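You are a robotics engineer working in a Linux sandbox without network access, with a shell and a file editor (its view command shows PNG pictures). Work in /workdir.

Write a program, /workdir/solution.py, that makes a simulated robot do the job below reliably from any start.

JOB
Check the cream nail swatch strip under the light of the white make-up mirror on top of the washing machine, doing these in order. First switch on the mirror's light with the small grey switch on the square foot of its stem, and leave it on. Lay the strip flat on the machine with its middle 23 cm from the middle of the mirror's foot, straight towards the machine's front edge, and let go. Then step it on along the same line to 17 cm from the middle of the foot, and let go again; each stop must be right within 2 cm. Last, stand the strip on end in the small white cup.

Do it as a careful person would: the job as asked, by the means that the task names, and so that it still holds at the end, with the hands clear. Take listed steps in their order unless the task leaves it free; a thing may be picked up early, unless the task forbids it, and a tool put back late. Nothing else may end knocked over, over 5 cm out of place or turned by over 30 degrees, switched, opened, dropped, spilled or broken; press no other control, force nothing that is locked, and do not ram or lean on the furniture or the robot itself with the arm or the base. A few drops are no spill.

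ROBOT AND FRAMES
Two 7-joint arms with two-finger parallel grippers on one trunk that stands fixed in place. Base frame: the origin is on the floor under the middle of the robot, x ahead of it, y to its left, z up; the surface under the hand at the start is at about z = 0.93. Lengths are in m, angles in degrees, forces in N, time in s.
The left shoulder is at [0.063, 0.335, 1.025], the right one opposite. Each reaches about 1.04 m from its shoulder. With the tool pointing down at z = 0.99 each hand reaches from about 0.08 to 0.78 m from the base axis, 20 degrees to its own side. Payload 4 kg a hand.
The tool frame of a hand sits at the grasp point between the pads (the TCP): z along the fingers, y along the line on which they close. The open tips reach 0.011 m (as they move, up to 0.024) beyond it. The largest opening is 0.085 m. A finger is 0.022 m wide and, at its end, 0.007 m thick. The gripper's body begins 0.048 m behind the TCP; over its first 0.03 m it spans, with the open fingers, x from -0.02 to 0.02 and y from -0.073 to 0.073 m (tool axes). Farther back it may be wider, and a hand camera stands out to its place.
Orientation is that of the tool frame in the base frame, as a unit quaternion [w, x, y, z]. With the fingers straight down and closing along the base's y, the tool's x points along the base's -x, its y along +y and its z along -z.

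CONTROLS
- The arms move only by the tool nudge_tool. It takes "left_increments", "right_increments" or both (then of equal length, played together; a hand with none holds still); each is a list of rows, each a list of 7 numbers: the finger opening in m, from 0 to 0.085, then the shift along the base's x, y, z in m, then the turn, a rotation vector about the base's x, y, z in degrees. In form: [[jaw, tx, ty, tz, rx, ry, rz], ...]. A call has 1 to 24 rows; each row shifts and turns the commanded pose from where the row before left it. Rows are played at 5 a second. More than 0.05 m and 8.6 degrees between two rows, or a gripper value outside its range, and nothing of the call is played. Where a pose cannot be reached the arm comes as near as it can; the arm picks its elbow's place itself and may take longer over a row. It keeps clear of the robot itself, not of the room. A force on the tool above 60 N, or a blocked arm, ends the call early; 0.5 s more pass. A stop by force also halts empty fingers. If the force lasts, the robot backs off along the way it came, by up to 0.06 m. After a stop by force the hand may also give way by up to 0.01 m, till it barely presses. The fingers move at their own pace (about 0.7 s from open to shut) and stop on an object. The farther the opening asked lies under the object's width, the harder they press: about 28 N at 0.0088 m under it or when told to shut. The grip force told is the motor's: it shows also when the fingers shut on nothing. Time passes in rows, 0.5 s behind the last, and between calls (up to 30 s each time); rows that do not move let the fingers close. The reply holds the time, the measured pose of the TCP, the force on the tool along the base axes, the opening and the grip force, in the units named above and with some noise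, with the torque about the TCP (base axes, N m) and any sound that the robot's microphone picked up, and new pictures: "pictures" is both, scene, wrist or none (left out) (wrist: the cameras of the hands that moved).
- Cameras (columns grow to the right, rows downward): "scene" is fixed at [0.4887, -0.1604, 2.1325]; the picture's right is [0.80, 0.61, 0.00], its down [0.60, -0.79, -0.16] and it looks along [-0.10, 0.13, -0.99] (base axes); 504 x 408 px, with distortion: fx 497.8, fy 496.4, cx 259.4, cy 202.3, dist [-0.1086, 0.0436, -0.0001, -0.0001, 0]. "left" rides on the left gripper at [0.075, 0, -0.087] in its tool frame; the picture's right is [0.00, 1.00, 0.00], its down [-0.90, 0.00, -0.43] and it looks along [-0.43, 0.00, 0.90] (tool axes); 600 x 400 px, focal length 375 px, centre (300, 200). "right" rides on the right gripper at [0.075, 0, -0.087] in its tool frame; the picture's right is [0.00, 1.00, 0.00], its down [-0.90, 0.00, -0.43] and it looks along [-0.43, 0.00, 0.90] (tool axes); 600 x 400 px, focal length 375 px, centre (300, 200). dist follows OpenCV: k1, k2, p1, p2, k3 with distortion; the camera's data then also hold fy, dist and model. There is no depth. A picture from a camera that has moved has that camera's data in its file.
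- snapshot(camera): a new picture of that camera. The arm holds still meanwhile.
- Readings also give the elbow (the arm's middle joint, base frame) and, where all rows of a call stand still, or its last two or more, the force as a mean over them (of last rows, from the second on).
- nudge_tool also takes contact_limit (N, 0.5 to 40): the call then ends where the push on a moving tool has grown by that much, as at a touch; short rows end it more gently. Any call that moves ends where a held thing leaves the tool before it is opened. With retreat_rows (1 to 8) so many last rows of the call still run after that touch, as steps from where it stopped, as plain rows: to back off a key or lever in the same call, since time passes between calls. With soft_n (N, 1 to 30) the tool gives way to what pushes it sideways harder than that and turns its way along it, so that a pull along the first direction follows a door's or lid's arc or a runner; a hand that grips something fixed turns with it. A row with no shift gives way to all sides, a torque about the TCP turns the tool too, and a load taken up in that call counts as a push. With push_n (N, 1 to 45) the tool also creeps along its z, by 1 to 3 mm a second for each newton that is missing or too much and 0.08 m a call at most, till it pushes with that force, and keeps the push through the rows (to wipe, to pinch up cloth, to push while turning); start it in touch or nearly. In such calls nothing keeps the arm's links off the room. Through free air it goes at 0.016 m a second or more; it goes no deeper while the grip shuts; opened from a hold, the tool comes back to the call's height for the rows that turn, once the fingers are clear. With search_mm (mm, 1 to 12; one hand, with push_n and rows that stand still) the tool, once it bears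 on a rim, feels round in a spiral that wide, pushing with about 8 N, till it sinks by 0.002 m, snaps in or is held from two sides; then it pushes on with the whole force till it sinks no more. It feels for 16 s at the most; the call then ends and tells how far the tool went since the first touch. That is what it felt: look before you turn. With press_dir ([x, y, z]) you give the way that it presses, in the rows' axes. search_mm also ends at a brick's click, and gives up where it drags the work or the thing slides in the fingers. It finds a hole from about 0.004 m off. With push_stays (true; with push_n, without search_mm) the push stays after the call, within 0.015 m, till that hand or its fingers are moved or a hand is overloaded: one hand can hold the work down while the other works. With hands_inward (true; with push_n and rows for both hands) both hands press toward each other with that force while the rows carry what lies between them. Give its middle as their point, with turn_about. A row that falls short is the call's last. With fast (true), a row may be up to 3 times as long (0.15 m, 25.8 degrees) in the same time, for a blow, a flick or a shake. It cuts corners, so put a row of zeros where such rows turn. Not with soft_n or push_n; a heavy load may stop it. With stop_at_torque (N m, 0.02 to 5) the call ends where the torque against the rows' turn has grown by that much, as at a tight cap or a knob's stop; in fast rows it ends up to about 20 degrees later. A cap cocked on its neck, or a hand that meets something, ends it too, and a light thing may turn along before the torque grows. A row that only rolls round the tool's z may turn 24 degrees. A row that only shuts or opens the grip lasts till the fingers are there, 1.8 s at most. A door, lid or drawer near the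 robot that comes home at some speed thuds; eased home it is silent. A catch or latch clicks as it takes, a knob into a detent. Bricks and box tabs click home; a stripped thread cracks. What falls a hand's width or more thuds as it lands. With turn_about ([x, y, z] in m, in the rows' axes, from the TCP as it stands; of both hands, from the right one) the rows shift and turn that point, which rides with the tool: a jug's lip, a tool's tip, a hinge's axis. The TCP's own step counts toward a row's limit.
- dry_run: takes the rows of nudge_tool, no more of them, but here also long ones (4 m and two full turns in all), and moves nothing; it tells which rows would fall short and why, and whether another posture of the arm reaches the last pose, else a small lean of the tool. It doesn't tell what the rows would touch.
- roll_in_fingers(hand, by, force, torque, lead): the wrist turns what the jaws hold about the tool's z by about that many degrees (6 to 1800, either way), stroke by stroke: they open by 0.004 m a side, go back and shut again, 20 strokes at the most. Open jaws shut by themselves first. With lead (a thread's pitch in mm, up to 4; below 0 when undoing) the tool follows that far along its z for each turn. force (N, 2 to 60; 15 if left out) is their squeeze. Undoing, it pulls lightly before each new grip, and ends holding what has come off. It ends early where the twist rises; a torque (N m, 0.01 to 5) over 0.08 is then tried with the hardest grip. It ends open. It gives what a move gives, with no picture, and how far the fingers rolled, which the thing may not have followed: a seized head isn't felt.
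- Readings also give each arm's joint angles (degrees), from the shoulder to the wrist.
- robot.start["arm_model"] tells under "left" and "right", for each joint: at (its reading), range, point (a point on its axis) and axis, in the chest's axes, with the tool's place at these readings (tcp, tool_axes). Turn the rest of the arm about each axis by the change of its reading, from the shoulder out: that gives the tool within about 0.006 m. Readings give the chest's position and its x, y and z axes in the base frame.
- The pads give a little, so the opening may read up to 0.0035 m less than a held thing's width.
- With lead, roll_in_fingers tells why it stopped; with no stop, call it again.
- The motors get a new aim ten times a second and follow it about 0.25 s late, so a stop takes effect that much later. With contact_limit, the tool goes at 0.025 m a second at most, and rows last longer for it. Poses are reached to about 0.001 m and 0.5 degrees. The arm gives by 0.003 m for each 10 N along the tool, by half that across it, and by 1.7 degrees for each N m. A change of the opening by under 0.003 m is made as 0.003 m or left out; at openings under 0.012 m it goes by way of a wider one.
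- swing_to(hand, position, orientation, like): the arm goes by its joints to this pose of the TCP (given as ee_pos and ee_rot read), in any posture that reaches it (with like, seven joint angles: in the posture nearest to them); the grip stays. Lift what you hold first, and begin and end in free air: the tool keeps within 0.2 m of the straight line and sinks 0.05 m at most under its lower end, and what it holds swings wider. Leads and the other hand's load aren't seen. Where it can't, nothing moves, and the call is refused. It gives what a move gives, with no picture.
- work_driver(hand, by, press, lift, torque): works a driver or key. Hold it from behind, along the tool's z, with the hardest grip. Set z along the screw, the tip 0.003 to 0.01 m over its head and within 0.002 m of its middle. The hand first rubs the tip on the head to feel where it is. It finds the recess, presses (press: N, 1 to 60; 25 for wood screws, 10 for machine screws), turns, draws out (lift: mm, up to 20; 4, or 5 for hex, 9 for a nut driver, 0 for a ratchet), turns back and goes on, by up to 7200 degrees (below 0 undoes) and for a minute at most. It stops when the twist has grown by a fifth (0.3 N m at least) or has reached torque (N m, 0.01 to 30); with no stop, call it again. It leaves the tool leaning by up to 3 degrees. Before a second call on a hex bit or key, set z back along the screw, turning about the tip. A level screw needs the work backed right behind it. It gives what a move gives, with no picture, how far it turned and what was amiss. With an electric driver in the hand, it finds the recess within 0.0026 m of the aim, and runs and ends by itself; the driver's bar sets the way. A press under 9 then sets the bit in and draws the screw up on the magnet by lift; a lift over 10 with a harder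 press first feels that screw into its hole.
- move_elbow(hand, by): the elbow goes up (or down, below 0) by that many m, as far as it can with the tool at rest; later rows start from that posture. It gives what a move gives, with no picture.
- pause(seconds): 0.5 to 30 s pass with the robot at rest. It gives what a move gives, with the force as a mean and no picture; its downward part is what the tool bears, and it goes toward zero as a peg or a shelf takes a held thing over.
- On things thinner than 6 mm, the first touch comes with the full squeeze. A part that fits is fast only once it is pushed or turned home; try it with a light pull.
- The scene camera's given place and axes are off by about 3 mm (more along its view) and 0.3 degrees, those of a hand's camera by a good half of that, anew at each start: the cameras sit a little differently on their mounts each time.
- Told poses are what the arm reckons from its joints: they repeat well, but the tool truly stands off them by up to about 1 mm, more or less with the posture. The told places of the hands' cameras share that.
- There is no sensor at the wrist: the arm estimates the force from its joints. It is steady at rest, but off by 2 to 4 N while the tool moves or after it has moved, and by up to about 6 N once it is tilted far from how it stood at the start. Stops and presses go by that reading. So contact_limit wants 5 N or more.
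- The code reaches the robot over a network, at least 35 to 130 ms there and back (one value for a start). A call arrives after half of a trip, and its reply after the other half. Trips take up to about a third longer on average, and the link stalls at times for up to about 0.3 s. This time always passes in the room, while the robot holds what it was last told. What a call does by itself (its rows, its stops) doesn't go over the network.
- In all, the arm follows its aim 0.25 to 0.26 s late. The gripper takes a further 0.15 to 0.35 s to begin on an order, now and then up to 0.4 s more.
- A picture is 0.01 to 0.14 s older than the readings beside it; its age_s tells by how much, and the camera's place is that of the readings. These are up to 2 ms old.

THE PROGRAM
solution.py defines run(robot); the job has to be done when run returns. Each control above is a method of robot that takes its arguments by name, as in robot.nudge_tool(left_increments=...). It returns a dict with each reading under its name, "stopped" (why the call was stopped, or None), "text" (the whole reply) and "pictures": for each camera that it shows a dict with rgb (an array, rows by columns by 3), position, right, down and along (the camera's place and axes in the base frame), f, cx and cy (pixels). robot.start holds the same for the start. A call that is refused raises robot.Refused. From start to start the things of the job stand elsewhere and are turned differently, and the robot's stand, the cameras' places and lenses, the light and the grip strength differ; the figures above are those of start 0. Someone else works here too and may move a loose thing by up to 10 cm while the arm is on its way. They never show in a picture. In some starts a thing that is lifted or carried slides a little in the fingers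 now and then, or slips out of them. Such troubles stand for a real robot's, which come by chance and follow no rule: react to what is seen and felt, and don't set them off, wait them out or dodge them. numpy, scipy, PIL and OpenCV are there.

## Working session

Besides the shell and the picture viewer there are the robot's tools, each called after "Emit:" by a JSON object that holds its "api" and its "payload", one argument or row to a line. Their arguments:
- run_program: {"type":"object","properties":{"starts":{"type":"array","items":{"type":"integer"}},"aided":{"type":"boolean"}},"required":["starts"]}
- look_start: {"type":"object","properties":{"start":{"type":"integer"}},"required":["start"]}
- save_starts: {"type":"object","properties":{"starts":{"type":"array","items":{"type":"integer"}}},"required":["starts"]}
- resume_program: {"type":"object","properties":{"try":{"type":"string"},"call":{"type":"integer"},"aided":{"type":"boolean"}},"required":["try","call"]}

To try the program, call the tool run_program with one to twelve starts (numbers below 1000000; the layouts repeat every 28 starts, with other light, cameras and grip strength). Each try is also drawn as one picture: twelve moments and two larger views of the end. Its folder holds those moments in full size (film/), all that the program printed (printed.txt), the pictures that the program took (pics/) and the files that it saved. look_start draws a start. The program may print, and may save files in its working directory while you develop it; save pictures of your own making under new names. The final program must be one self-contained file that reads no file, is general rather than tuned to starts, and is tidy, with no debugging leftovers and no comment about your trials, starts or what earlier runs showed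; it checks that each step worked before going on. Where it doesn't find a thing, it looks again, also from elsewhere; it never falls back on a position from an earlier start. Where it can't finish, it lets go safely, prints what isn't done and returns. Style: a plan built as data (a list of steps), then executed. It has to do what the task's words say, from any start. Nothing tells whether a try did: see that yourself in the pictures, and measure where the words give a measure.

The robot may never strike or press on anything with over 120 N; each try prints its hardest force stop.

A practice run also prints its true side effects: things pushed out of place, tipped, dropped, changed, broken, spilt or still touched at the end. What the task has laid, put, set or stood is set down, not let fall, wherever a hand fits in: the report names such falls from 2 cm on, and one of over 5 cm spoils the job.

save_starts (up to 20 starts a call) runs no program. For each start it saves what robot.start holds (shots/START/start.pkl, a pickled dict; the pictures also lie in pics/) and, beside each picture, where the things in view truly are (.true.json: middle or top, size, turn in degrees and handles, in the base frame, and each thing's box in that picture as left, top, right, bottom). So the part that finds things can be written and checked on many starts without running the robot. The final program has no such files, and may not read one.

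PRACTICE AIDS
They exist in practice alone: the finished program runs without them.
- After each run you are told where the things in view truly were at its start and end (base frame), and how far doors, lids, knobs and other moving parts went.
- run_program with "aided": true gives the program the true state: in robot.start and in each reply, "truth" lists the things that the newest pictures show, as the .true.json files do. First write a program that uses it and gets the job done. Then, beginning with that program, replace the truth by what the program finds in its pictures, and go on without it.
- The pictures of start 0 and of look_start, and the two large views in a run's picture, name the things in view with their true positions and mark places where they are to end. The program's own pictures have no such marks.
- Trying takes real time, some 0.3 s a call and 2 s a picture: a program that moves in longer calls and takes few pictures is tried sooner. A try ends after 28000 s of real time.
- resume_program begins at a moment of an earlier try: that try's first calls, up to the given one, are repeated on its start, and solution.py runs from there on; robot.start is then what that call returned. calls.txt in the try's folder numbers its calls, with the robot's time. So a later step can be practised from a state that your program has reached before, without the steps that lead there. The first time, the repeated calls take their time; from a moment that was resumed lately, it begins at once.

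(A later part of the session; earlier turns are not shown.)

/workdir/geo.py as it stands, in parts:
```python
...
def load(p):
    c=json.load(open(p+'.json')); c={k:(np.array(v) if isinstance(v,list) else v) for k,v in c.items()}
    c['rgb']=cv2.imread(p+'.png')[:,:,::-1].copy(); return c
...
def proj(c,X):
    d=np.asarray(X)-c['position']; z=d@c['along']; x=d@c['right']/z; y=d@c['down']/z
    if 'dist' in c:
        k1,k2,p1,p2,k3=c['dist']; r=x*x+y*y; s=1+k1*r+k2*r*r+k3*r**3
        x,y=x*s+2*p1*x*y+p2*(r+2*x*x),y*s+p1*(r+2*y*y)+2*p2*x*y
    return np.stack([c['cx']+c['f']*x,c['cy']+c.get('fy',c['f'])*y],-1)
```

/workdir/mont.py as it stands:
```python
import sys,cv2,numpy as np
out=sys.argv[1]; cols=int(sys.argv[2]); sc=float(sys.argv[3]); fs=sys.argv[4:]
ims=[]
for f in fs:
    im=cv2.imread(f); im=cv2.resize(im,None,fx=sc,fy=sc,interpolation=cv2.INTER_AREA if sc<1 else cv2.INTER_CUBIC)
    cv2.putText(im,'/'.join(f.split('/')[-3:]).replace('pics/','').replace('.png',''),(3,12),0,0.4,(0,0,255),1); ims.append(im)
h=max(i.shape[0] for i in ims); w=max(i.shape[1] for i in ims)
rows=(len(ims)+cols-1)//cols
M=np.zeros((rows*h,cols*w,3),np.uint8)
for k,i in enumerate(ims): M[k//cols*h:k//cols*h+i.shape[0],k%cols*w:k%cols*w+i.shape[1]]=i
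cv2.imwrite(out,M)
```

View /workdir/m1.png

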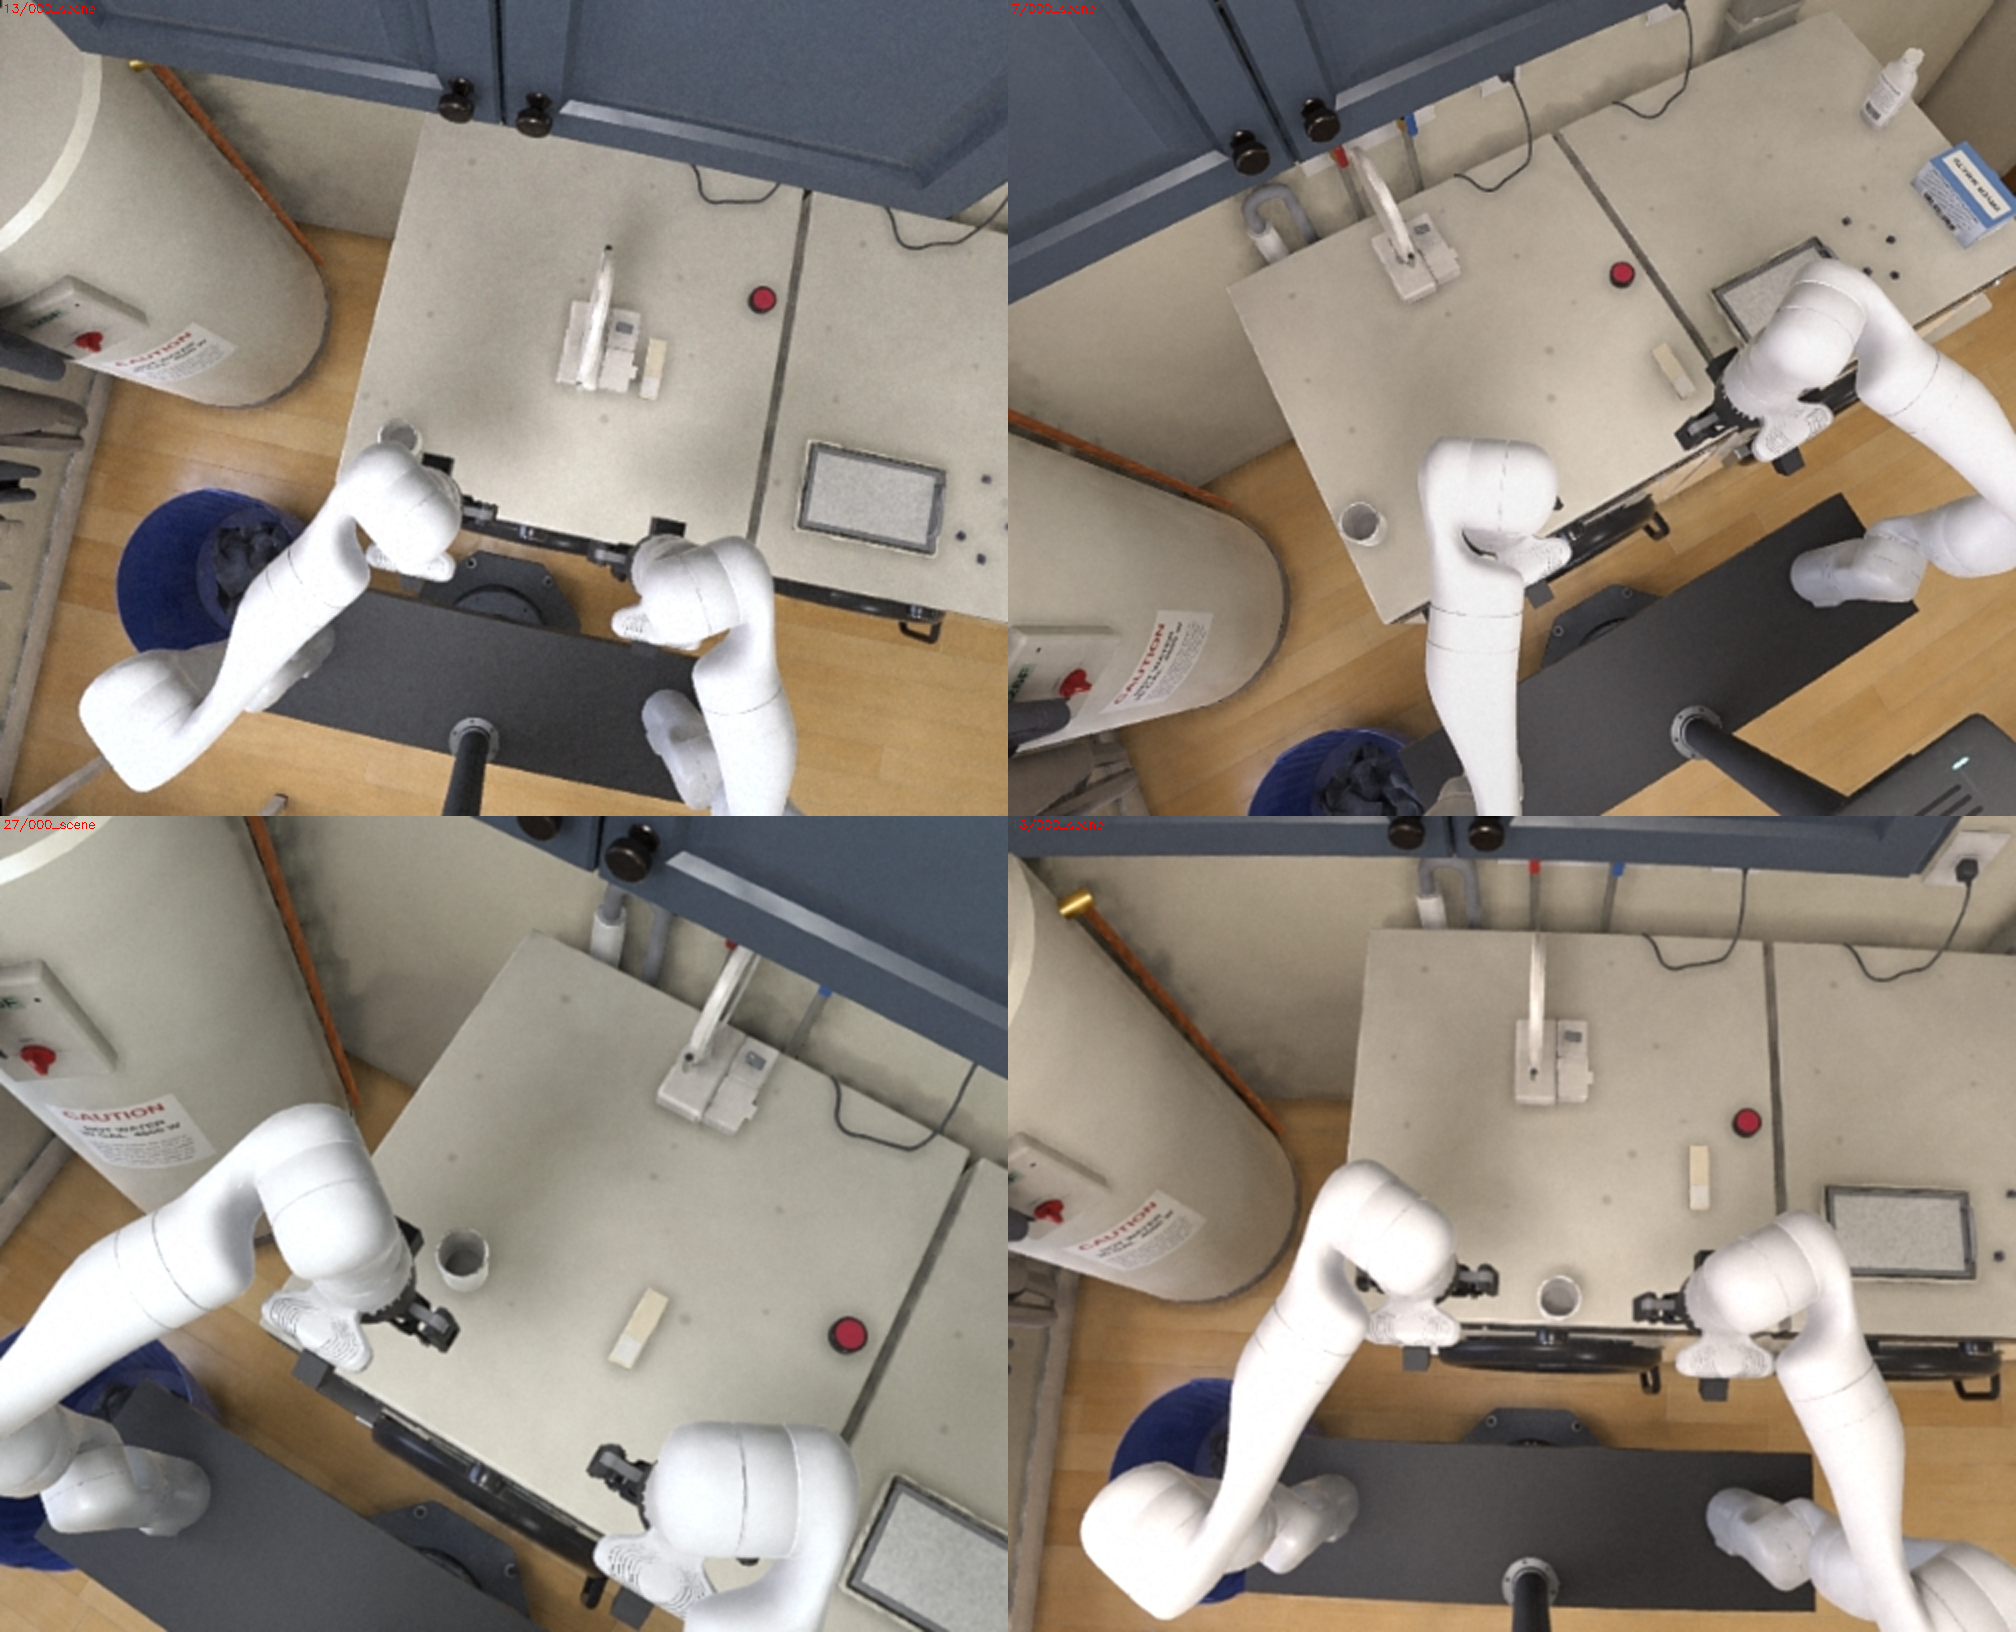

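```bash
cd /workdir; cat >> geo.py <<'E'
def truth(s):
    T={}
    for c in ['scene','left','right']:
        for t in json.load(open(f'shots/{s}/pics/000_{c}.true.json'))['things']: T[t['name']]=t
    return dict(mirror=np.array(T['mirror light switch']['pivot'][:2])-[.037,-.028],strip=np.array(T['nail swatch']['centre'][:2]),cup=np.array(T['rinsing cup']['centre'][:2]),top=np.array(T['washer top']['top'][:2]))
def rect(c,xy,z,half,res):
    g=np.arange(-half,half+1e-9,res); X,Y=np.meshgrid(g+xy[0],g+xy[1],indexing='ij')
    uv=proj(c,np.stack([X,Y,np.full_like(X,z)],-1)).astype(np.float32)
    return cv2.remap(c['rgb'],uv[...,0],uv[...,1],cv2.INTER_CUBIC)
E
cat > t3.py <<'E'
from geo import *
for name,z,half in (('mirror',.957,.09),('strip',.944,.07),('cup',1.005,.07)):
    ims=[]
    for s in range(40):
        ims.append(rect(load(f'shots/{s}/pics/000_scene'),truth(s)[name],z,half,half/95))
    cv2.imwrite(f'r_{name}.png',np.vstack([np.hstack(ims[i:i+10]) for i in range(0,40,10)])[:,:,::-1])
cv2.imwrite('m1.png',np.vstack([cv2.imread(f'r_{n}.png') for n in('mirror','strip')]))
E
python3 t3.py
```

```text
(no output)
```

View /workdir/m1.png

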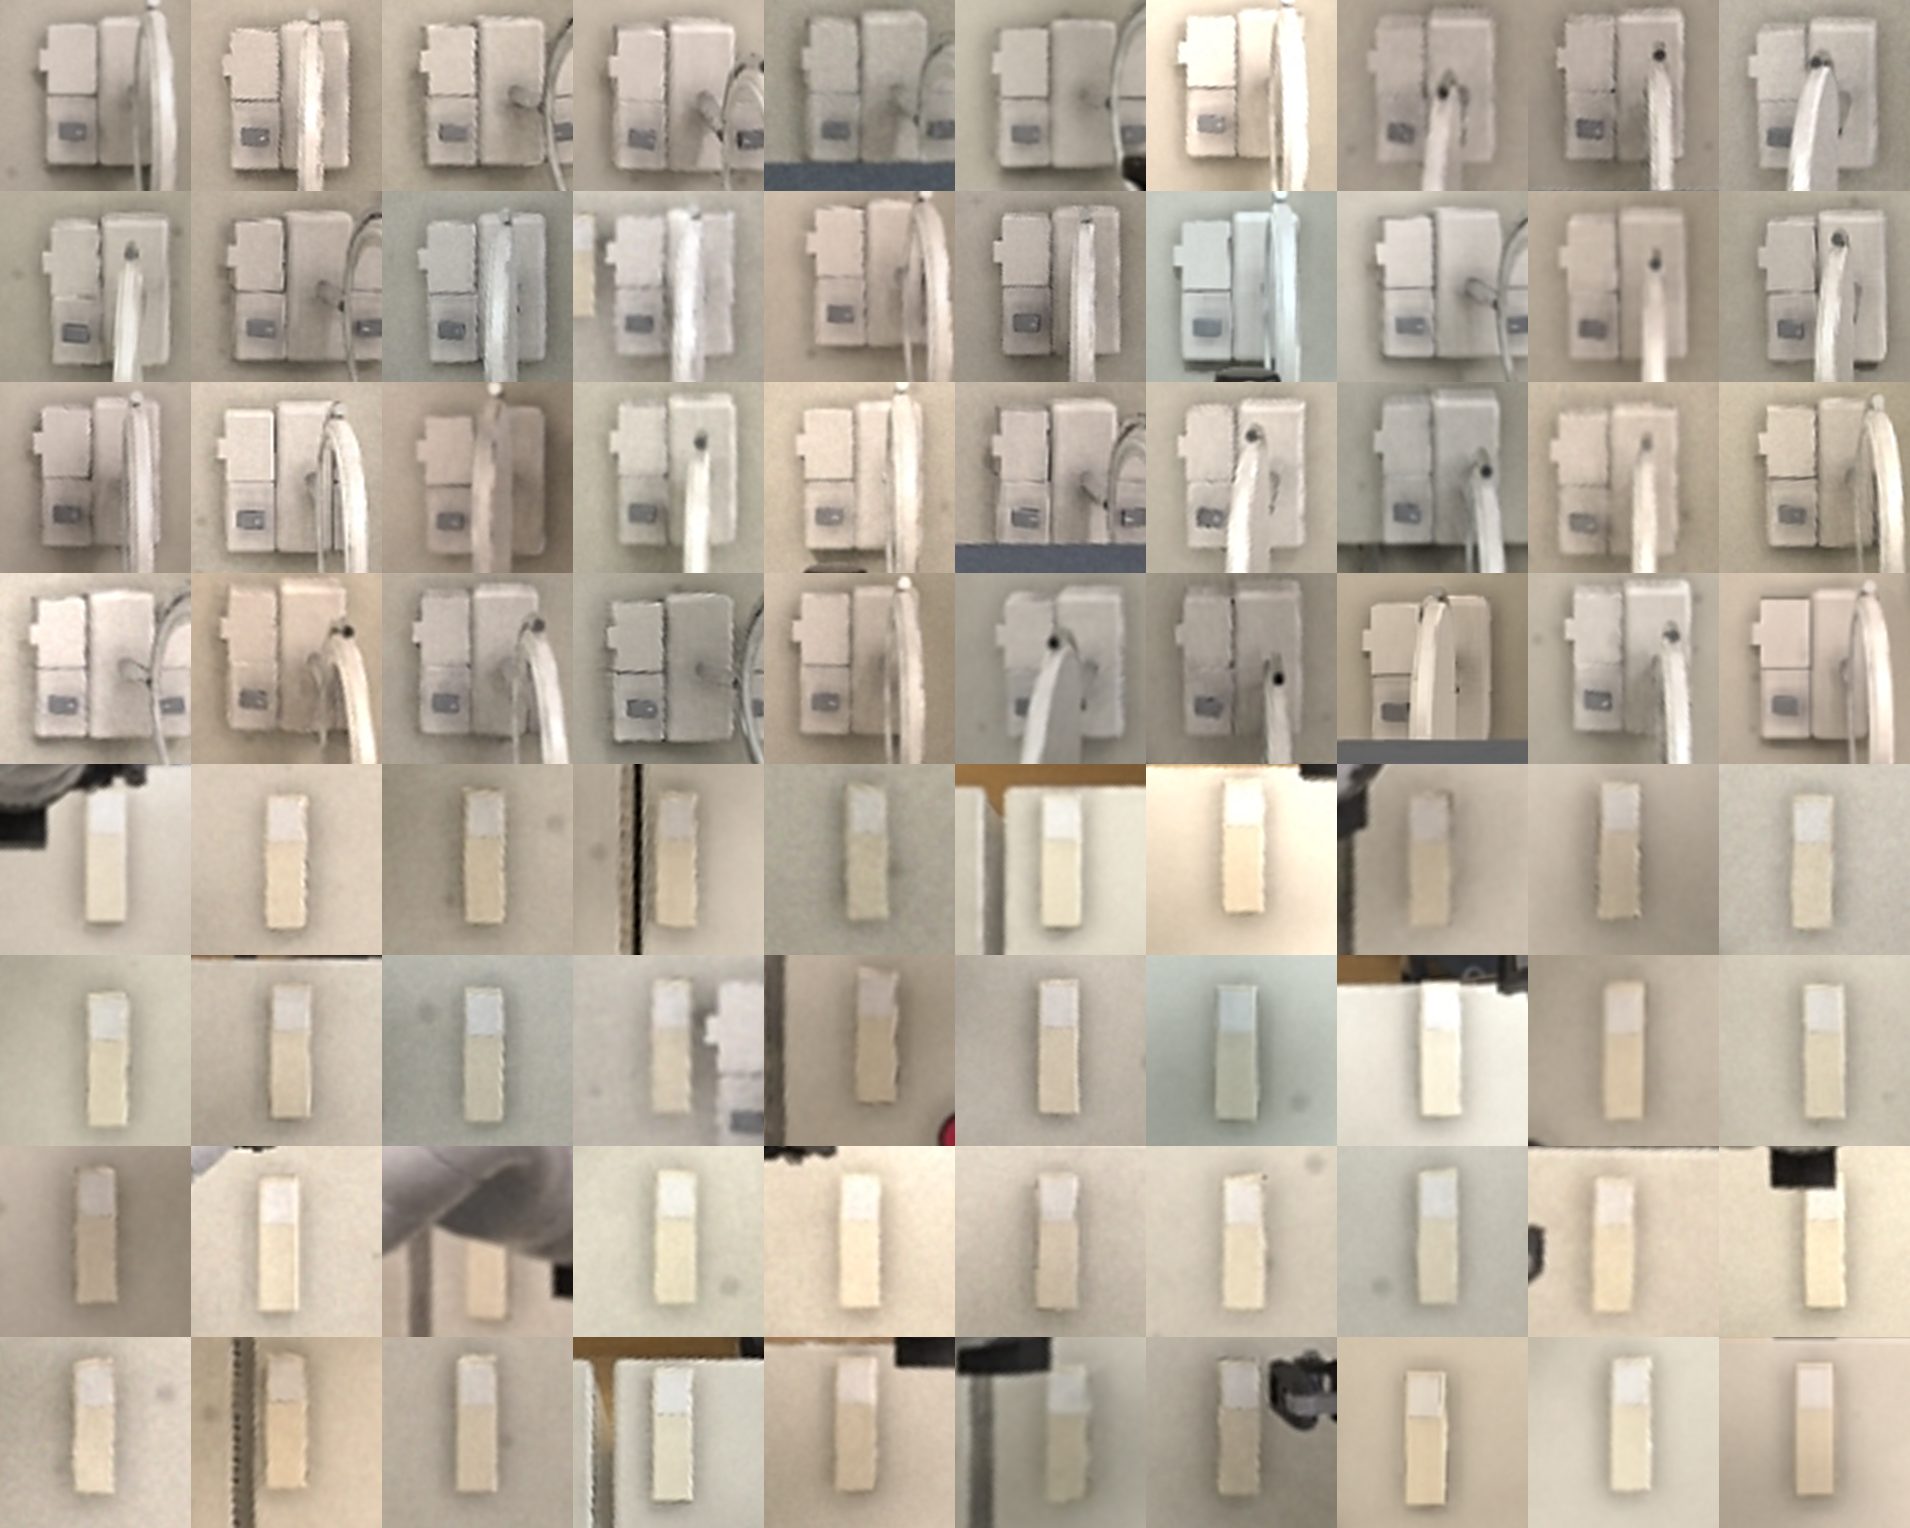

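View /workdir/r_cup.png

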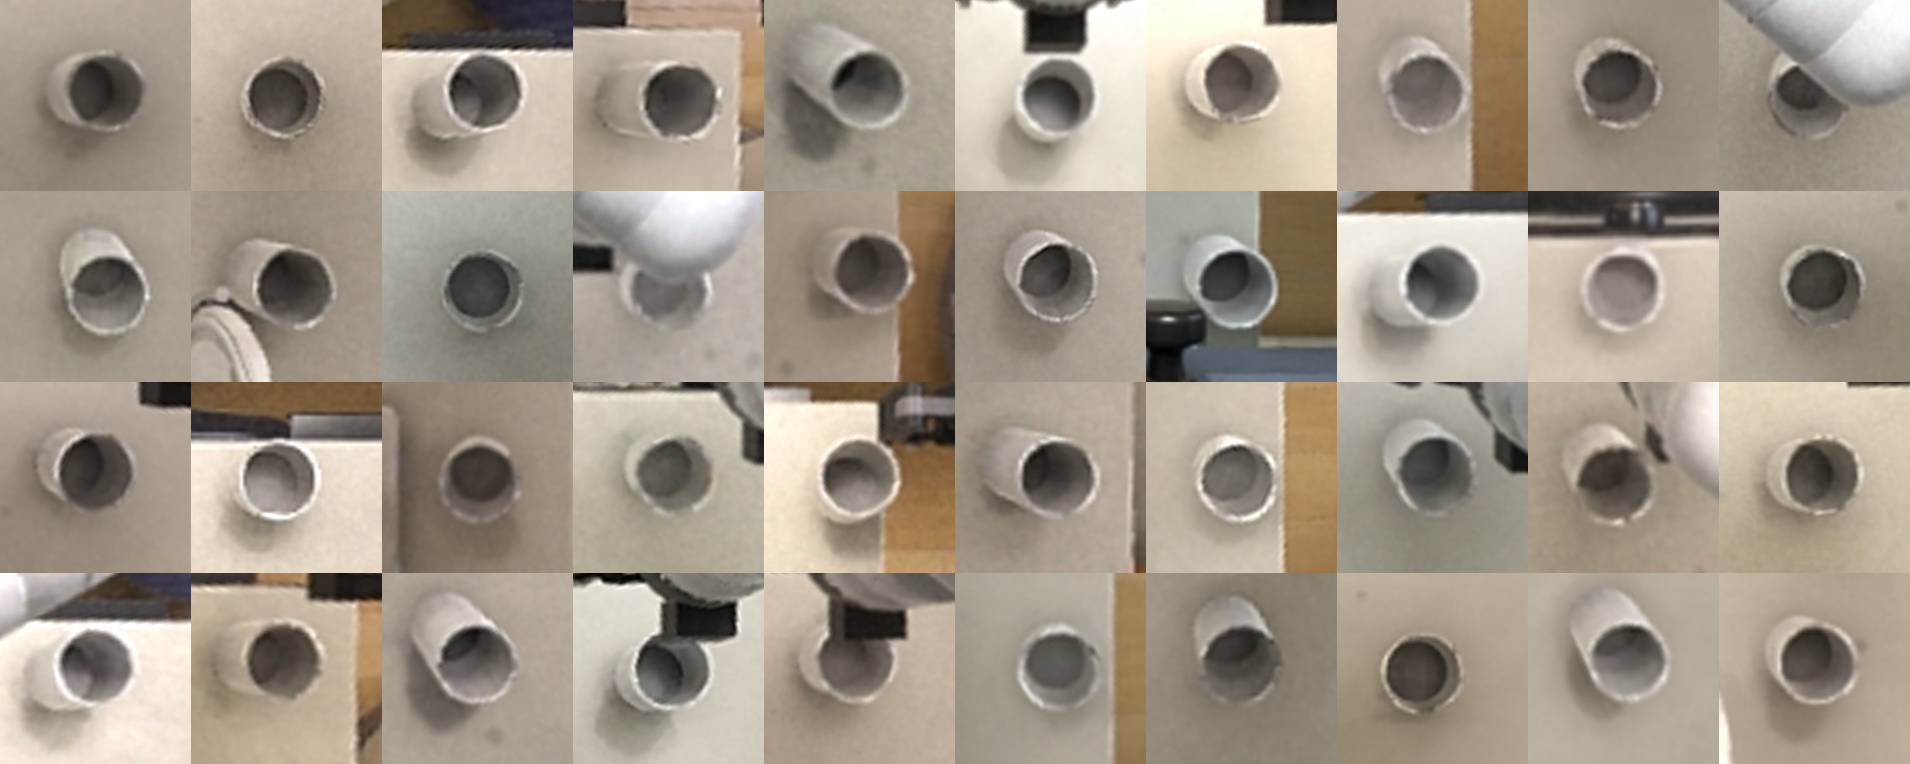

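```bash
cd /workdir; cat > kin.py <<'E'
import numpy as np
from scipy.spatial.transform import Rotation as Rot
def quat(R):
    x,y,z,w=Rot.from_matrix(R).as_quat(); return [float(w),float(x),float(y),float(z)]
def mat(q): return Rot.from_quat([q[1],q[2],q[3],q[0]]).as_matrix()
def ori(az,lean,roll=0):
    """roll 0: camera on top/far side"""
    return Rot.from_euler('ZYZ',[az,180-lean,roll+180],degrees=True).as_matrix()
class Arm:
    def __init__(s,start,hand):
        m=start['arm_model'][hand]; C=np.array(start['chest axes']).T; o=np.array(start['chest position'])
        s.q0=np.radians(m['at']); s.lim=np.radians(m['range']); s.pt=np.array(m['point'])@C.T+o; s.ax=np.array(m['axis'])@C.T
        s.ax/=np.linalg.norm(s.ax,axis=1)[:,None]
        s.tcp=C@m['tcp']+o; s.R0=Rot.from_matrix(C@np.array(m['tool_axes']).T).as_matrix()
        s.K=np.array([np.cross(np.eye(3),a) for a in s.ax])
    def fk(s,q):
        q=np.atleast_2d(q); d=q-s.q0; n=len(q); R=np.broadcast_to(np.eye(3),(n,3,3)); t=np.zeros((n,3)); P=[];A=[]
        for i in range(7):
            p=R@s.pt[i]+t; P.append(p); A.append(R@s.ax[i])
            R=R@(np.eye(3)+np.sin(d[:,i,None,None])*s.K[i]+(1-np.cos(d[:,i,None,None]))*(s.K[i]@s.K[i])); t=p-R@s.pt[i]
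        return R@s.tcp+t,R@s.R0,np.stack(P,1),np.stack(A,1)
    def step(s,q,p,R):
        x,Q,P,A=s.fk(q); J=np.concatenate([np.cross(A,x[:,None]-P),0.3*A],2).transpose(0,2,1)
        e=np.concatenate([p-x,0.3*Rot.from_matrix(R@Q.transpose(0,2,1)).as_rotvec()],1)
        return J,e
    def track(s,q,p,R,it=6):
        q=np.atleast_2d(q).copy()
        for _ in range(it):
            J,e=s.step(q,p,R); q+=(J.transpose(0,2,1)@np.linalg.solve(J@J.transpose(0,2,1)+1e-4*np.eye(6),e[...,None]))[...,0]
        return q
E
cat > t4.py <<'E'
from geo import *; from kin import *; import pickle
np.set_printoptions(precision=4,suppress=True,linewidth=150)
st=pickle.load(open('shots/0/start.pkl','rb')); log=pickle.load(open('runs/003_start0/log.pkl','rb'))
A={h:Arm(st,h) for h in('left','right')}
print(ori(0,0),ori(0,45))
for r in log[::2]:
    for h in A:
        x,R,P,_=A[h].fk(np.radians(r[h+'_joint angles']))
        print(h,x[0]-r[h+'_ee_pos'],Rot.from_matrix(R[0]@mat(r[h+'_ee_rot']).T).as_rotvec(degrees=True),P[0,3]-r[h+'_elbow'])
# min-norm prediction of first right move
q=A['right'].q0; p0=np.array(st['right_ee_pos'])
for t in np.linspace(0,1,10): q=A['right'].track(q,p0+t*(np.array([.563,-.135,1.09])-p0),ori(0,0,180))
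print(np.degrees(q),log[0]['right_joint angles'])
E
python3 t4.py
```

```text
[[ 1.  0.  0.]
 [ 0. -1.  0.]
 [ 0.  0. -1.]] [[ 0.7071  0.      0.7071]
 [ 0.     -1.      0.    ]
 [ 0.7071  0.     -0.7071]]Traceback (most recent call last):
  File "/workdir/t4.py", line 8, in <module>
    x,R,P,_=A[h].fk(np.radians(r[h+'_joint angles']))
                               ~^^^^^^^^^^^^^^^^^^^
KeyError: 'left_joint angles'
```

```bash
cd /workdir; python3 -c "
import pickle
log=pickle.load(open('runs/003_start0/log.pkl','rb')); print(log[0].keys(), log[0]['text'], log[0]['pictures'].keys())"
cat kin.py > solution.py; cat >> solution.py <<'E'
import pickle
def run(robot):
    st={'r':robot.start}; log=[]
    A={h:Arm(robot.start,h) for h in('left','right')}
    jaws={'left':.085,'right':.085}
    def note(h,r,tag,pred=None):
        st['r']=r; log.append((tag,r)); q=np.radians(r[h+'_joint angles']); x,R,P,_=A[h].fk(q)
        print(tag,h,r['stopped'],r[h+'_ee_pos'],r[h+'_joint angles'],r['t'],'F',r[h+'_wrist_force'],'w',r[h+'_gripper_width'],'fkerr',np.round(x[0]-r[h+'_ee_pos'],4),'\n      pred',None if pred is None else np.round(np.degrees(pred[0]),1),[ (k,v) for k,v in r.items() if 'sound' in k or 'hear' in k])
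    def go(h,p,R,jaw=None,step=.04,**k):
        if jaw is not None: jaws[h]=jaw
        r=st['r']; p0=np.array(r[h+'_ee_pos']); R0=mat(r[h+'_ee_rot'])
        d=np.array(p)-p0; w=Rot.from_matrix(R@R0.T).as_rotvec(degrees=True)
        n=int(max(1,np.ceil(np.linalg.norm(d)/step),np.ceil(np.linalg.norm(w)/8)))
        q=np.radians(r[h+'_joint angles'])
        for i in range(1,n+1): q=A[h].track(q,p0+d*i/n,Rot.from_rotvec(w*i/n,degrees=True).as_matrix()@R0)
        rows=[[jaws[h],*(d/n),*(w/n)]]*n
        for i in range(0,n,24):
            r=robot.nudge_tool(**{h+'_increments':[list(map(float,x)) for x in rows[i:i+24]]},**k)
        note(h,r,'go %s'%np.round(p,4),q); return r
    def swing(h,q):
        x,R,_,_=A[h].fk(np.radians(q))
        r=robot.swing_to(hand=h,position=x[0].tolist(),orientation=quat(R[0]),like=q); note(h,r,'swing %s'%q)
    def snap(*cs):
        for c in cs:
            r=robot.snapshot(camera=c); log.append(('snap',r))
    T={t['name']:t for t in robot.start['truth']}
    m=np.array(T['make-up mirror head']['pivot'])*[1,1,0]+[0,-0.03,0.93]
    swing('right',[25,5,0,80,0,90,-30]); swing('left',[30,5,0,80,0,90,-30])
    go('right',[.36,-.2,1.15],ori(0,0)); go('left',[.36,.12,1.2],ori(-60,30));go('left',[.36,.06,1.2],ori(-90,60)); snap('left')
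    go('right',[.36,-.2,1.15],ori(0,0),jaw=.03); snap('left')
    go('right',[.36,-.2,1.15],ori(0,0,45));go('right',[.36,-.2,1.15],ori(0,0,90)); snap('left')
    go('right',[.36,-.2,1.15],ori(0,0,90),jaw=.0); snap('left')
    go('right',[.36,-.2,1.15],ori(0,0,90),jaw=.06); snap('left')
    go('left',[.33,.35,1.2],ori(0,25)); go('right',[.4,-.2,1.1],ori(0,0))
    for jaw,lean in((0,0),(.045,0),(.03,0),(.03,45),(0,45)):
        go('right',[.46,-.2,.965],ori(0,lean),jaw=jaw)
        go('right',[.46,-.2,.94],ori(0,lean),step=.002,contact_limit=6); print(st['r']['text'][:200])
        go('right',[.46,-.2,.98],ori(0,lean))
    R=ori(35,40); tips=np.array([[x,y,.024] for x in(-.011,.011) for y in(-.007,.007)])@R.T; low=tips[np.argsort(tips[:,2])[:2]].mean(0)
    tgt=m+[.037,-.028+.011,.032]
    go('right',[.46,-.2,1.08],R)
    go('right',tgt-low+[0,0,.012]-.1*R[:,2],R); snap('right','scene')
    go('right',tgt-low+[0,0,.012],R); snap('right')
    r=go('right',tgt-low-[0,0,.012],R,step=.002,contact_limit=12); print(r['text']); print([t for t in r['truth'] if 'switch' in t['name']]); snap('right')
    go('right',tgt-low+[0,0,.012],R)
    go('right',tgt-low+[0,0,.012]-.1*R[:,2],R); snap('right','scene')
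    go('right',[.36,-.2,1.15],ori(0,25),jaw=.085); snap('right','scene','left')
    pickle.dump(log,open('log.pkl','wb'))
E
```

```text
dict_keys(['stopped', 'text', 'taken', 'truth', 'pictures']) taken dict_keys(['right'])
```

Emit:
{"api": "run_program", "payload": {
  "starts": [0],
  "aided": true
}}

```text
start 0: the program ran to its end; ended at 76 s after 48 calls; force stops 0; side effects: none; picture: runs/004_start0/film.png
truly, at the start (base frame, m): mirror light switch middle [0.7, -0.114, 0.958], turned to -0.0 degrees (shut 0.0, open 24.0); nail swatch middle [0.368, -0.072, 0.937], turned 90.0 degrees; washer top top [0.625, -0.025, 0.93], turned -90.0 degrees; rinsing cup middle [0.507, 0.134, 0.968], turned 37.0 degrees; make-up mirror head middle [0.663, -0.055, 1.13], turned to 0.0 degrees (shut 0.0, open 60.0); washer soap drawer middle [0.377, 0.191, 0.85], slid to 0.0 (shut 0.0, open 0.2); washer power button middle [0.294, -0.205, 0.84], slid to -0.0 (shut 0.0, open 0.002); gel polish pot middle [0.57, -0.283, 0.939], turned 0.0 degrees; washer program dial middle [0.286, -0.02, 0.856], turned to -0.0 degrees (shut 0.0, open 315.0); make-up mirror lid middle [0.633, -0.117, 0.956], turned to -0.0 degrees (shut 0.0, open 92.0); washer start button middle [0.294, -0.31, 0.84], slid to -0.0 (shut 0.0, open 0.002); make-up mirror middle [0.663, -0.081, 1.03], turned 0.0 degrees
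truly, at the end (base frame, m): mirror light switch middle [0.7, -0.112, 0.958], turned to 24.0 degrees (shut 0.0, open 24.0); nail swatch middle [0.368, -0.072, 0.937], turned 90.0 degrees; rinsing cup middle [0.507, 0.134, 0.968], turned 37.0 degrees; gel polish pot middle [0.57, -0.283, 0.939], turned 0.0 degrees; make-up mirror head middle [0.663, -0.055, 1.13], turned to 0.0 degrees (shut 0.0, open 60.0); make-up mirror lid middle [0.633, -0.117, 0.956], turned to -0.0 degrees (shut 0.0, open 92.0); washer program dial middle [0.286, -0.02, 0.856], turned to -0.0 degrees (shut 0.0, open 315.0); make-up mirror middle [0.663, -0.081, 1.03], turned 0.0 degrees; washer soap drawer middle [0.377, 0.191, 0.85], slid to 0.0 (shut 0.0, open 0.2); dryer water tank middle [0.368, -0.482, 0.848], slid to 0.0 (shut 0.0, open 0.2); lint screen middle [0.45, -0.54, 0.954], turned 0.0 degrees
truly, parts that move: mirror light switch turns from 0 (shut) to 24 (open) degrees: -0 at the start, -0 to 24 on the way, 24 at the end; make-up mirror head turns from 0 (shut) to 60 (open) degrees: 0 at the start, 0 to 0 on the way, 0 at the end; washer soap drawer slides from 0 (shut) to 200 (open) mm: 0 at the start, 0 to 0 on the way, 0 at the end; washer power button slides from 0 (shut) to 2 (open) mm: -0 at the start, -0 to -0 on the way, -0 at the end; washer program dial turns from 0 (shut) to 315 (open) degrees: -0 at the start, -0 to -0 on the way, -0 at the end; make-up mirror lid turns from 0 (shut) to 92 (open) degrees: -0 at the start, -0 to -0 on the way, -0 at the end; washer start button slides from 0 (shut) to 2 (open) mm: -0 at the start, -0 to -0 on the way, -0 at the end; dryer water tank slides from 0 (shut) to 200 (open) mm: 0 at the start, 0 to 0 on the way, 0 at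 the end
4.1  26.   34.2   1.5] []
go [ 0.6943 -0.106   0.9995] right None [0.6942, -0.106, 0.9996] [159.5, -38.4, 128.0, 91.1, 38.2, 26.5, -7.9] 67.7 F [-0.6, -1.9, 1.3] w 0.0 fkerr [ 0.     -0.0005  0.0001] 
      pred [159.6 -38.5 128.2  90.7  37.   27.   -6.9] []
go [ 0.6943 -0.106   0.9755] right stopped in row 13 (right hand): the force on the tool changed by as much as was asked; the commanded pose now lies on the row's line, as far along as the tool got [0.694, -0.1048, 0.9859] [160.4, -39.0, 129.7, 92.4, 39.6, 24.1, -9.3] 71.0 F [-1.9, 1.4, 2.9] w 0.0 fkerr [ 0.0002 -0.0006 -0.0001] 
      pred [160.8 -39.8 130.5  92.7  39.6  23.4  -9.2] [('heard', 'click')]
t: 71.0
left_ee_pos: [0.3294, 0.3501, 1.1995]
left_ee_rot: [0.0, 0.976, 0.0, 0.219]
left_wrist_force: [0.7, 0.8, 0.2]
left_torque: [-0.04, 0.12, 0.02]
left_gripper_width: 0.0851
left_gripper_force: 0.1
left_joint angles: [-9.2, -23.5, -0.2, 100.9, -4.0, 77.7, 9.0]
left_elbow: [-0.1068, 0.308, 1.4111]
right_ee_pos: [0.694, -0.1048, 0.9859]
right_ee_rot: [-0.102, 0.895, 0.283, 0.33]
right_wrist_force: [-1.9, 1.4, 2.9]
right_torque: [-0.08, 0.06, -0.09]
right_gripper_width: 0.0
right_gripper_force: 22.1
right_joint angles: [160.4, -39.0, 129.7, 92.4, 39.6, 24.1, -9.3]
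right_elbow: [0.3109, -0.403, 1.355]
right joints allow a turn about the tool's z of: [200.0, -210.0]
chest position: [-0.0, 0.0, 1.0249]
chest axes: [[1.0, 0.0, 0.0001], [0.0, 1.0, 0.0], [-0.0001, 0.0, 1.0]]
heard: click
stopped in row 13 (right hand): the force on the tool changed by as much as was asked; the commanded pose now lies on the row's line, as far along as the tool got
[{'name': 'mirror light switch', 'centre': [0.7, -0.112, 0.958], 'moves': 'turns', 'axis': [-1.0, 0.0, 0.0], 'pivot': [0.7, -0.113, 0.954], 'now': 24.0, 'shut_open': [0.0, 24.0]}]
go [ 0.6943 -0.106   0.9995] right None [0.6944, -0.108, 0.9985] [158.9, -39.0, 127.0, 90.6, 38.2, 27.5, -7.8] 71.8 F [-0.4, -1.6, -2.8] w 0.0 fkerr [-0.0001  0.0003  0.0006] 
      pred [159.3 -38.8 127.4  90.7  38.2  27.3  -7.9] []
go [ 0.6416 -0.1429  1.0761] right None [0.6417, -0.1423, 1.0759] [143.9, -30.4, 112.5, 94.2, 30.5, 35.1, -2.3] 73.1 F [0.3, -0.6, -1.7] w 0.0 fkerr [0.     0.0005 0.0003] 
      pred [143.9 -30.2 112.9  94.2  29.6  35.   -1.4] []
go [ 0.36 -0.2   1.15] right None [0.3601, -0.2006, 1.1509] [79.6, -17.9, 27.8, 105.2, 28.8, 75.7, -55.5] 75.9 F [-0.5, 0.4, -0.6] w 0.0851 fkerr [-0.0001 -0.0002  0.0003] 
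      pred [ 81.3 -18.   29.  105.2  29.1  76.  -55.8] []
```

```bash
cd /workdir; cut -c1-330 runs/004_start0/printed.txt | grep -v -E "^(left|right)_|^t:" | head -90;  python3 mont.py m2.png 3 1 $(ls runs/004_start0/pics/*.png | sort | grep -v /000_)
```

```text
swing [25, 5, 0, 80, 0, 90, -30] right None [0.4013, -0.1693, 1.1634] [27.0, 4.9, 2.2, 80.1, -0.2, 89.9, -29.7] 9.7 F [-1.9, -0.5, 1.4] w 0.0851 fkerr [-0.0002  0.0002 -0.0002] 
      pred None []
swing [30, 5, 0, 80, 0, 90, -30] left None [0.3853, 0.1405, 1.163] [33.3, 4.9, 3.9, 80.2, -0.5, 90.0, -29.6] 19.0 F [0.7, -0.7, -0.3] w 0.0851 fkerr [ 0.0003  0.0005 -0.0004] 
      pred None []
go [ 0.36 -0.2   1.15] right None [0.3593, -0.2005, 1.1497] [25.5, 1.5, 2.5, 86.0, -0.1, 92.4, -23.3] 20.1 F [2.0, -0.7, -0.2] w 0.0851 fkerr [ 0.0001 -0.0001 -0.    ] 
      pred [ 25.7   1.7   2.6  85.8  -0.1  92.6 -23.1] []
go [0.36 0.12 1.2 ] left None [0.3611, 0.12, 1.2004] [30.2, -10.9, 8.7, 95.3, -17.3, 72.1, 40.6] 22.5 F [1.3, 1.2, -1.0] w 0.0851 fkerr [ 0.0003 -0.0001 -0.0001] 
      pred [ 34.8 -11.3  12.1  95.6 -16.2  71.7  39.4] []
go [0.36 0.06 1.2 ] left None [0.36, 0.0602, 1.2001] [33.0, -1.3, 32.3, 107.8, -60.3, 80.8, 104.2] 24.2 F [1.6, 2.7, -1.2] w 0.0851 fkerr [ 0.0001 -0.0003 -0.0004] 
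      pred [ 34.   -1.2  33.5 107.9 -60.5  81.1 104.4] []
go [ 0.36 -0.2   1.15] right None [0.3597, -0.2002, 1.1497] [25.6, 1.8, 2.4, 85.7, 0.0, 92.7, -22.9] 25.5 F [-0.9, 0.7, -0.6] w 0.03 fkerr [-0.      0.0004 -0.0001] 
      pred [ 25.5   1.7   2.5  85.8  -0.1  92.6 -23.1] []
go [ 0.36 -0.2   1.15] right None [0.3598, -0.2006, 1.1498] [25.9, 1.7, 3.0, 85.8, -0.2, 92.6, -68.1] 27.3 F [0.4, 0.1, -1.4] w 0.03 fkerr [ 0.0001  0.0002 -0.0001] 
      pred [ 26.4   1.7   3.4  85.8  -0.1  92.6 -68.1] []
go [ 0.36 -0.2   1.15] right None [0.3601, -0.1994, 1.1497] [26.4, 1.6, 3.3, 85.9, -0.1, 92.4, -113.0] 29.1 F [-0.7, -0.2, 0.4] w 0.03 fkerr [ 0.     -0.0003 -0.    ] 
      pred [ 2.68e+01  1.60e+00  3.80e+00  8.58e+01 -1.00e-01  9.26e+01 -1.13e+02] []
go [ 0.36 -0.2   1.15] right None [0.3601, -0.1994, 1.1497] [26.4, 1.6, 3.3, 85.8, -0.2, 92.4, -113.0] 30.4 F [-0.7, -0.2, 0.4] w 0.0 fkerr [0.0003 0.0004 0.0005] 
      pred [ 2.640e+01  1.600e+00  3.300e+00  8.580e+01 -1.000e-01  9.260e+01
 -1.131e+02] []
go [ 0.36 -0.2   1.15] right None [0.3598, -0.2007, 1.1501] [26.5, 1.5, 3.2, 86.0, 0.3, 92.4, -113.6] 31.7 F [-0.2, 0.5, -1.7] w 0.0604 fkerr [ 0.     -0.0003 -0.0004] 
      pred [ 2.640e+01  1.600e+00  3.300e+00  8.580e+01 -1.000e-01  9.260e+01
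 -1.131e+02] []
go [0.33 0.35 1.2 ] left None [0.329, 0.3508, 1.1997] [-9.3, -23.6, 0.0, 100.9, -4.0, 77.7, 9.0] 34.8 F [0.2, -0.9, -0.4] w 0.0851 fkerr [0.0001 0.0005 0.0001] 
      pred [ -7.9 -23.3   0.4 100.6  -3.4  77.9   8.2] []
go [ 0.4 -0.2  1.1] right None [0.4009, -0.1994, 1.0993] [20.3, 7.2, -0.7, 89.0, 0.2, 83.9, -20.7] 37.7 F [0.3, 0.9, 0.1] w 0.0604 fkerr [-0.0006  0.0002 -0.0004] 
      pred [ 21.2   7.    0.5  89.   -0.1  84.  -20.6] []
go [ 0.46  -0.2    0.965] right None [0.4596, -0.2005, 0.9652] [17.8, 19.8, 0.2, 97.8, -0.1, 62.6, -17.8] 39.6 F [-1.5, 0.6, -0.6] w 0.0 fkerr [ 0.0003 -0.0007  0.0004] 
      pred [ 18.1  19.8   0.4  98.   -0.2  62.3 -17.6] []
go [ 0.46 -0.2   0.94] right stopped in row 9 (right hand): the force on the tool changed by as much as was asked; the commanded pose now lies on the row's line, as far along as the tool got [0.4604, -0.2, 0.9544] [17.9, 20.5, 0.1, 99.0, -0.1, 60.5, -17.8] 41.9 F [0.0, 0.3, 1.1] w 0.0 fkerr [-0.0001  0.0005  0.0003] 
      pred [ 1.790e+01  2.150e+01  1.000e-01  1.006e+02 -1.000e-01  5.790e+01
 -1.780e+01] []
go [ 0.46 -0.2   0.98] right None [0.4592, -0.2003, 0.9808] [17.8, 18.6, 0.0, 96.5, -0.1, 64.8, -17.4] 42.6 F [-0.1, 0.1, -0.3] w 0.0 fkerr [-0.0004  0.0003  0.    ] 
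      pred [ 17.9  18.9   0.1  96.3  -0.   64.9 -17.8] []
go [ 0.46  -0.2    0.965] right None [0.4605, -0.1998, 0.9642] [17.9, 20.1, 0.1, 97.6, 0.0, 62.6, -18.0] 43.9 F [1.5, -0.8, -0.5] w 0.0448 fkerr [ 0.0002 -0.0001  0.0002] 
      pred [ 17.9  19.8   0.1  98.   -0.   62.3 -17.8] []
go [ 0.46 -0.2   0.94] right stopped in row 9 (right hand): the force on the tool changed by as much as was asked; the commanded pose now lies on the row's line, as far along as the tool got [0.4601, -0.1997, 0.9526] [17.8, 20.6, 0.0, 99.3, -0.1, 60.0, -17.9] 46.2 F [2.0, -1.4, 0.0] w 0.0448 fkerr [ 0.0003  0.0002 -0.0001] 
      pred [ 17.8  21.5   0.  100.6  -0.   57.9 -17.8] []
go [ 0.46 -0.2   0.98] right None [0.4598, -0.2001, 0.9801] [18.1, 18.6, 0.0, 96.6, 0.4, 64.5, -17.9] 47.0 F [-0.2, 1.3, -1.4] w 0.0448 fkerr [-0.0001  0.0001  0.0002] 
      pred [ 17.8  18.9   0.   96.3  -0.   64.9 -17.8] []
go [ 0.46  -0.2    0.965] right None [0.4598, -0.2002, 0.9647] [17.7, 19.9, 0.0, 97.9, -0.1, 62.4, -17.8] 48.2 F [0.8, -1.0, 1.6] w 0.0296 fkerr [-0.     -0.0003 -0.0003] 
      pred [ 17.8  19.8   0.   98.   -0.   62.3 -17.8] []
go [ 0.46 -0.2   0.94] right stopped in row 8 (right hand): the force on the tool changed by as much as was asked; the commanded pose now lies on the row's line, as far along as the tool got [0.4604, -0.1997, 0.9541] [17.7, 20.6, 0.0, 98.9, -0.1, 60.6, -17.8] 50.4 F [-1.3, 0.0, 2.0] w 0.0296 fkerr [ 0.0002 -0.0005  0.0003] 
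      pred [ 17.8  21.5  -0.  100.6   0.   57.9 -17.8] []
go [ 0.46 -0.2   0.98] right None [0.4594, -0.2009, 0.9798] [17.9, 18.7, 0.0, 96.5, 0.3, 64.6, -17.8] 51.2 F [1.1, 0.4, 0.4] w 0.0296 fkerr [0.0007 0.0001 0.0003] 
      pred [ 17.8  18.9  -0.   96.3   0.   64.9 -17.8] []
go [ 0.46  -0.2    0.965] right None [0.4601, -0.2001, 0.9645] [43.7, 5.9, 9.5, 139.3, 99.4, 22.8, -126.9] 54.2 F [-1.4, -0.3, -1.4] w 0.0296 fkerr [-0.0001 -0.0007 -0.0002] 
      pred [  47.4    5.9   13.   139.7  101.1   23.  -128.8] []
go [ 0.46 -0.2   0.94] right stopped in row 8 (right hand): the force on the tool changed by as much as was asked; the commanded pose now lies on the row's line, as far along as the tool got [0.4606, -0.2002, 0.9556] [42.8, 7.9, 8.2, 141.0, 109.3, 24.5, -137.8] 56.4 F [0.4, 0.4, -0.5] w 0.0296 fkerr [ 0.0004 -0.0002  0.0002] 
      pred [  41.7   10.7    7.2  142.1  116.    25.4 -145.3] []
go [ 0.46 -0.2   0.98] right None [0.4598, -0.1998, 0.9794] [44.1, 3.4, 9.4, 137.5, 89.2, 23.1, -115.7] 57.3 F [-0.9, -0.7, -2.5] w 0.0296 fkerr [0.0004 0.0002 0.0007] 
      pred [  45.1    3.5   10.3  138.    91.4   23.4 -118.2] []
go [ 0.46  -0.2    0.965] right None [0.4605, -0.2002, 0.9653] [43.5, 5.8, 9.2, 139.6, 101.3, 22.9, -128.7] 58.6 F [0.0, 0.4, -0.4] w 0.0 fkerr [-0.0003  0.0007  0.0002] 
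      pred [  44.     6.     9.4  139.6  100.9   23.4 -128.6] []
go [ 0.46 -0.2   0.94] right stopped in row 8 (right hand): the force on the tool changed by as much as was asked; the commanded pose now lies on the row's line, as far along as the tool got [0.4605, -0.2001, 0.956] [42.6, 7.6, 8.3, 140.8, 108.6, 23.8, -136.8] 60.8 F [-1.8, -0.7, -0.5] w 0.0 fkerr [0.0002 0.0003 0.0003] 
      pred [  41.7   10.7    7.1  142.1  116.    25.4 -145.3] []
go [ 0.46 -0.2   0.98] right None [0.4599, -0.1995, 0.9794] [44.3, 3.7, 9.0, 138.0, 91.4, 23.9, -118.2] 61.6 F [0.0, -0.7, -0.6] w 0.0 fkerr [-0.0003 -0.0002 -0.0003] 
      pred [  45.     3.5   10.1  138.    91.4   23.4 -118.2] []
go [ 0.46 -0.2   1.08] right None [0.4597, -0.1999, 1.08] [86.6, -23.8, 59.8, 121.7, 22.6, 32.3, -1.6] 64.8 F [-0.7, -0.6, -0.8] w 0.0 fkerr [ 0.     -0.0001 -0.0005] 
      pred [ 77.8 -19.   56.9 121.8   8.4  30.1  12.4] []
go [ 0.6416 -0.1429  1.0761] right None [0.6415, -0.143, 1.0762] [144.4, -30.1, 113.7, 93.6, 28.2, 35.6, -0.1] 66.4 F [-1.0, -2.6, 0.0] w 0.0 fkerr [ 0.      0.0004 -0.0004] 
      pred [144.9 -29.  115.5  94.1  26.   34.2   1.5] []
go [ 0.6943 -0.106   0.9995] right None [0.6942, -0.106, 0.9996] [159.5, -38.4, 128.0, 91.1, 38.2, 26.5, -7.9] 67.7 F [-0.6, -1.9, 1.3] w 0.0 fkerr [ 0.     -0.0005  0.0001] 
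      pred [159.6 -38.5 128.2  90.7  37.   27.   -6.9] []
go [ 0.6943 -0.106   0.9755] right stopped in row 13 (right hand): the force on the tool changed by as much as was asked; the commanded pose now lies on the row's line, as far along as the tool got [0.694, -0.1048, 0.9859] [160.4, -39.0, 129.7, 92.4, 39.6, 24.1, -9.3] 71.0 F [-1.9, 1.4, 2.9] w 0.0 fkerr [ 0.0002 -0.0006 -0.0001]
      pred [160.8 -39.8 130.5  92.7  39.6  23.4  -9.2] [('heard', 'click')]
right joints allow a turn about the tool's z of: [200.0, -210.0]
chest position: [-0.0, 0.0, 1.0249]
chest axes: [[1.0, 0.0, 0.0001], [0.0, 1.0, 0.0], [-0.0001, 0.0, 1.0]]
heard: click
stopped in row 13 (right hand): the force on the tool changed by as much as was asked; the commanded pose now lies on the row's line, as far along as the tool got
[{'name': 'mirror light switch', 'centre': [0.7, -0.112, 0.958], 'moves': 'turns', 'axis': [-1.0, 0.0, 0.0], 'pivot': [0.7, -0.113, 0.954], 'now': 24.0, 'shut_open': [0.0, 24.0]}]
go [ 0.6943 -0.106   0.9995] right None [0.6944, -0.108, 0.9985] [158.9, -39.0, 127.0, 90.6, 38.2, 27.5, -7.8] 71.8 F [-0.4, -1.6, -2.8] w 0.0 fkerr [-0.0001  0.0003  0.0006] 
      pred [159.3 -38.8 127.4  90.7  38.2  27.3  -7.9] []
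go [ 0.6416 -0.1429  1.0761] right None [0.6417, -0.1423, 1.0759] [143.9, -30.4, 112.5, 94.2, 30.5, 35.1, -2.3] 73.1 F [0.3, -0.6, -1.7] w 0.0 fkerr [0.     0.0005 0.0003] 
      pred [143.9 -30.2 112.9  94.2  29.6  35.   -1.4] []
go [ 0.36 -0.2   1.15] right None [0.3601, -0.2006, 1.1509] [79.6, -17.9, 27.8, 105.2, 28.8, 75.7, -55.5] 75.9 F [-0.5, 0.4, -0.6] w 0.0851 fkerr [-0.0001 -0.0002  0.0003] 
      pred [ 81.3 -18.   29.  105.2  29.1  76.  -55.8] []
```

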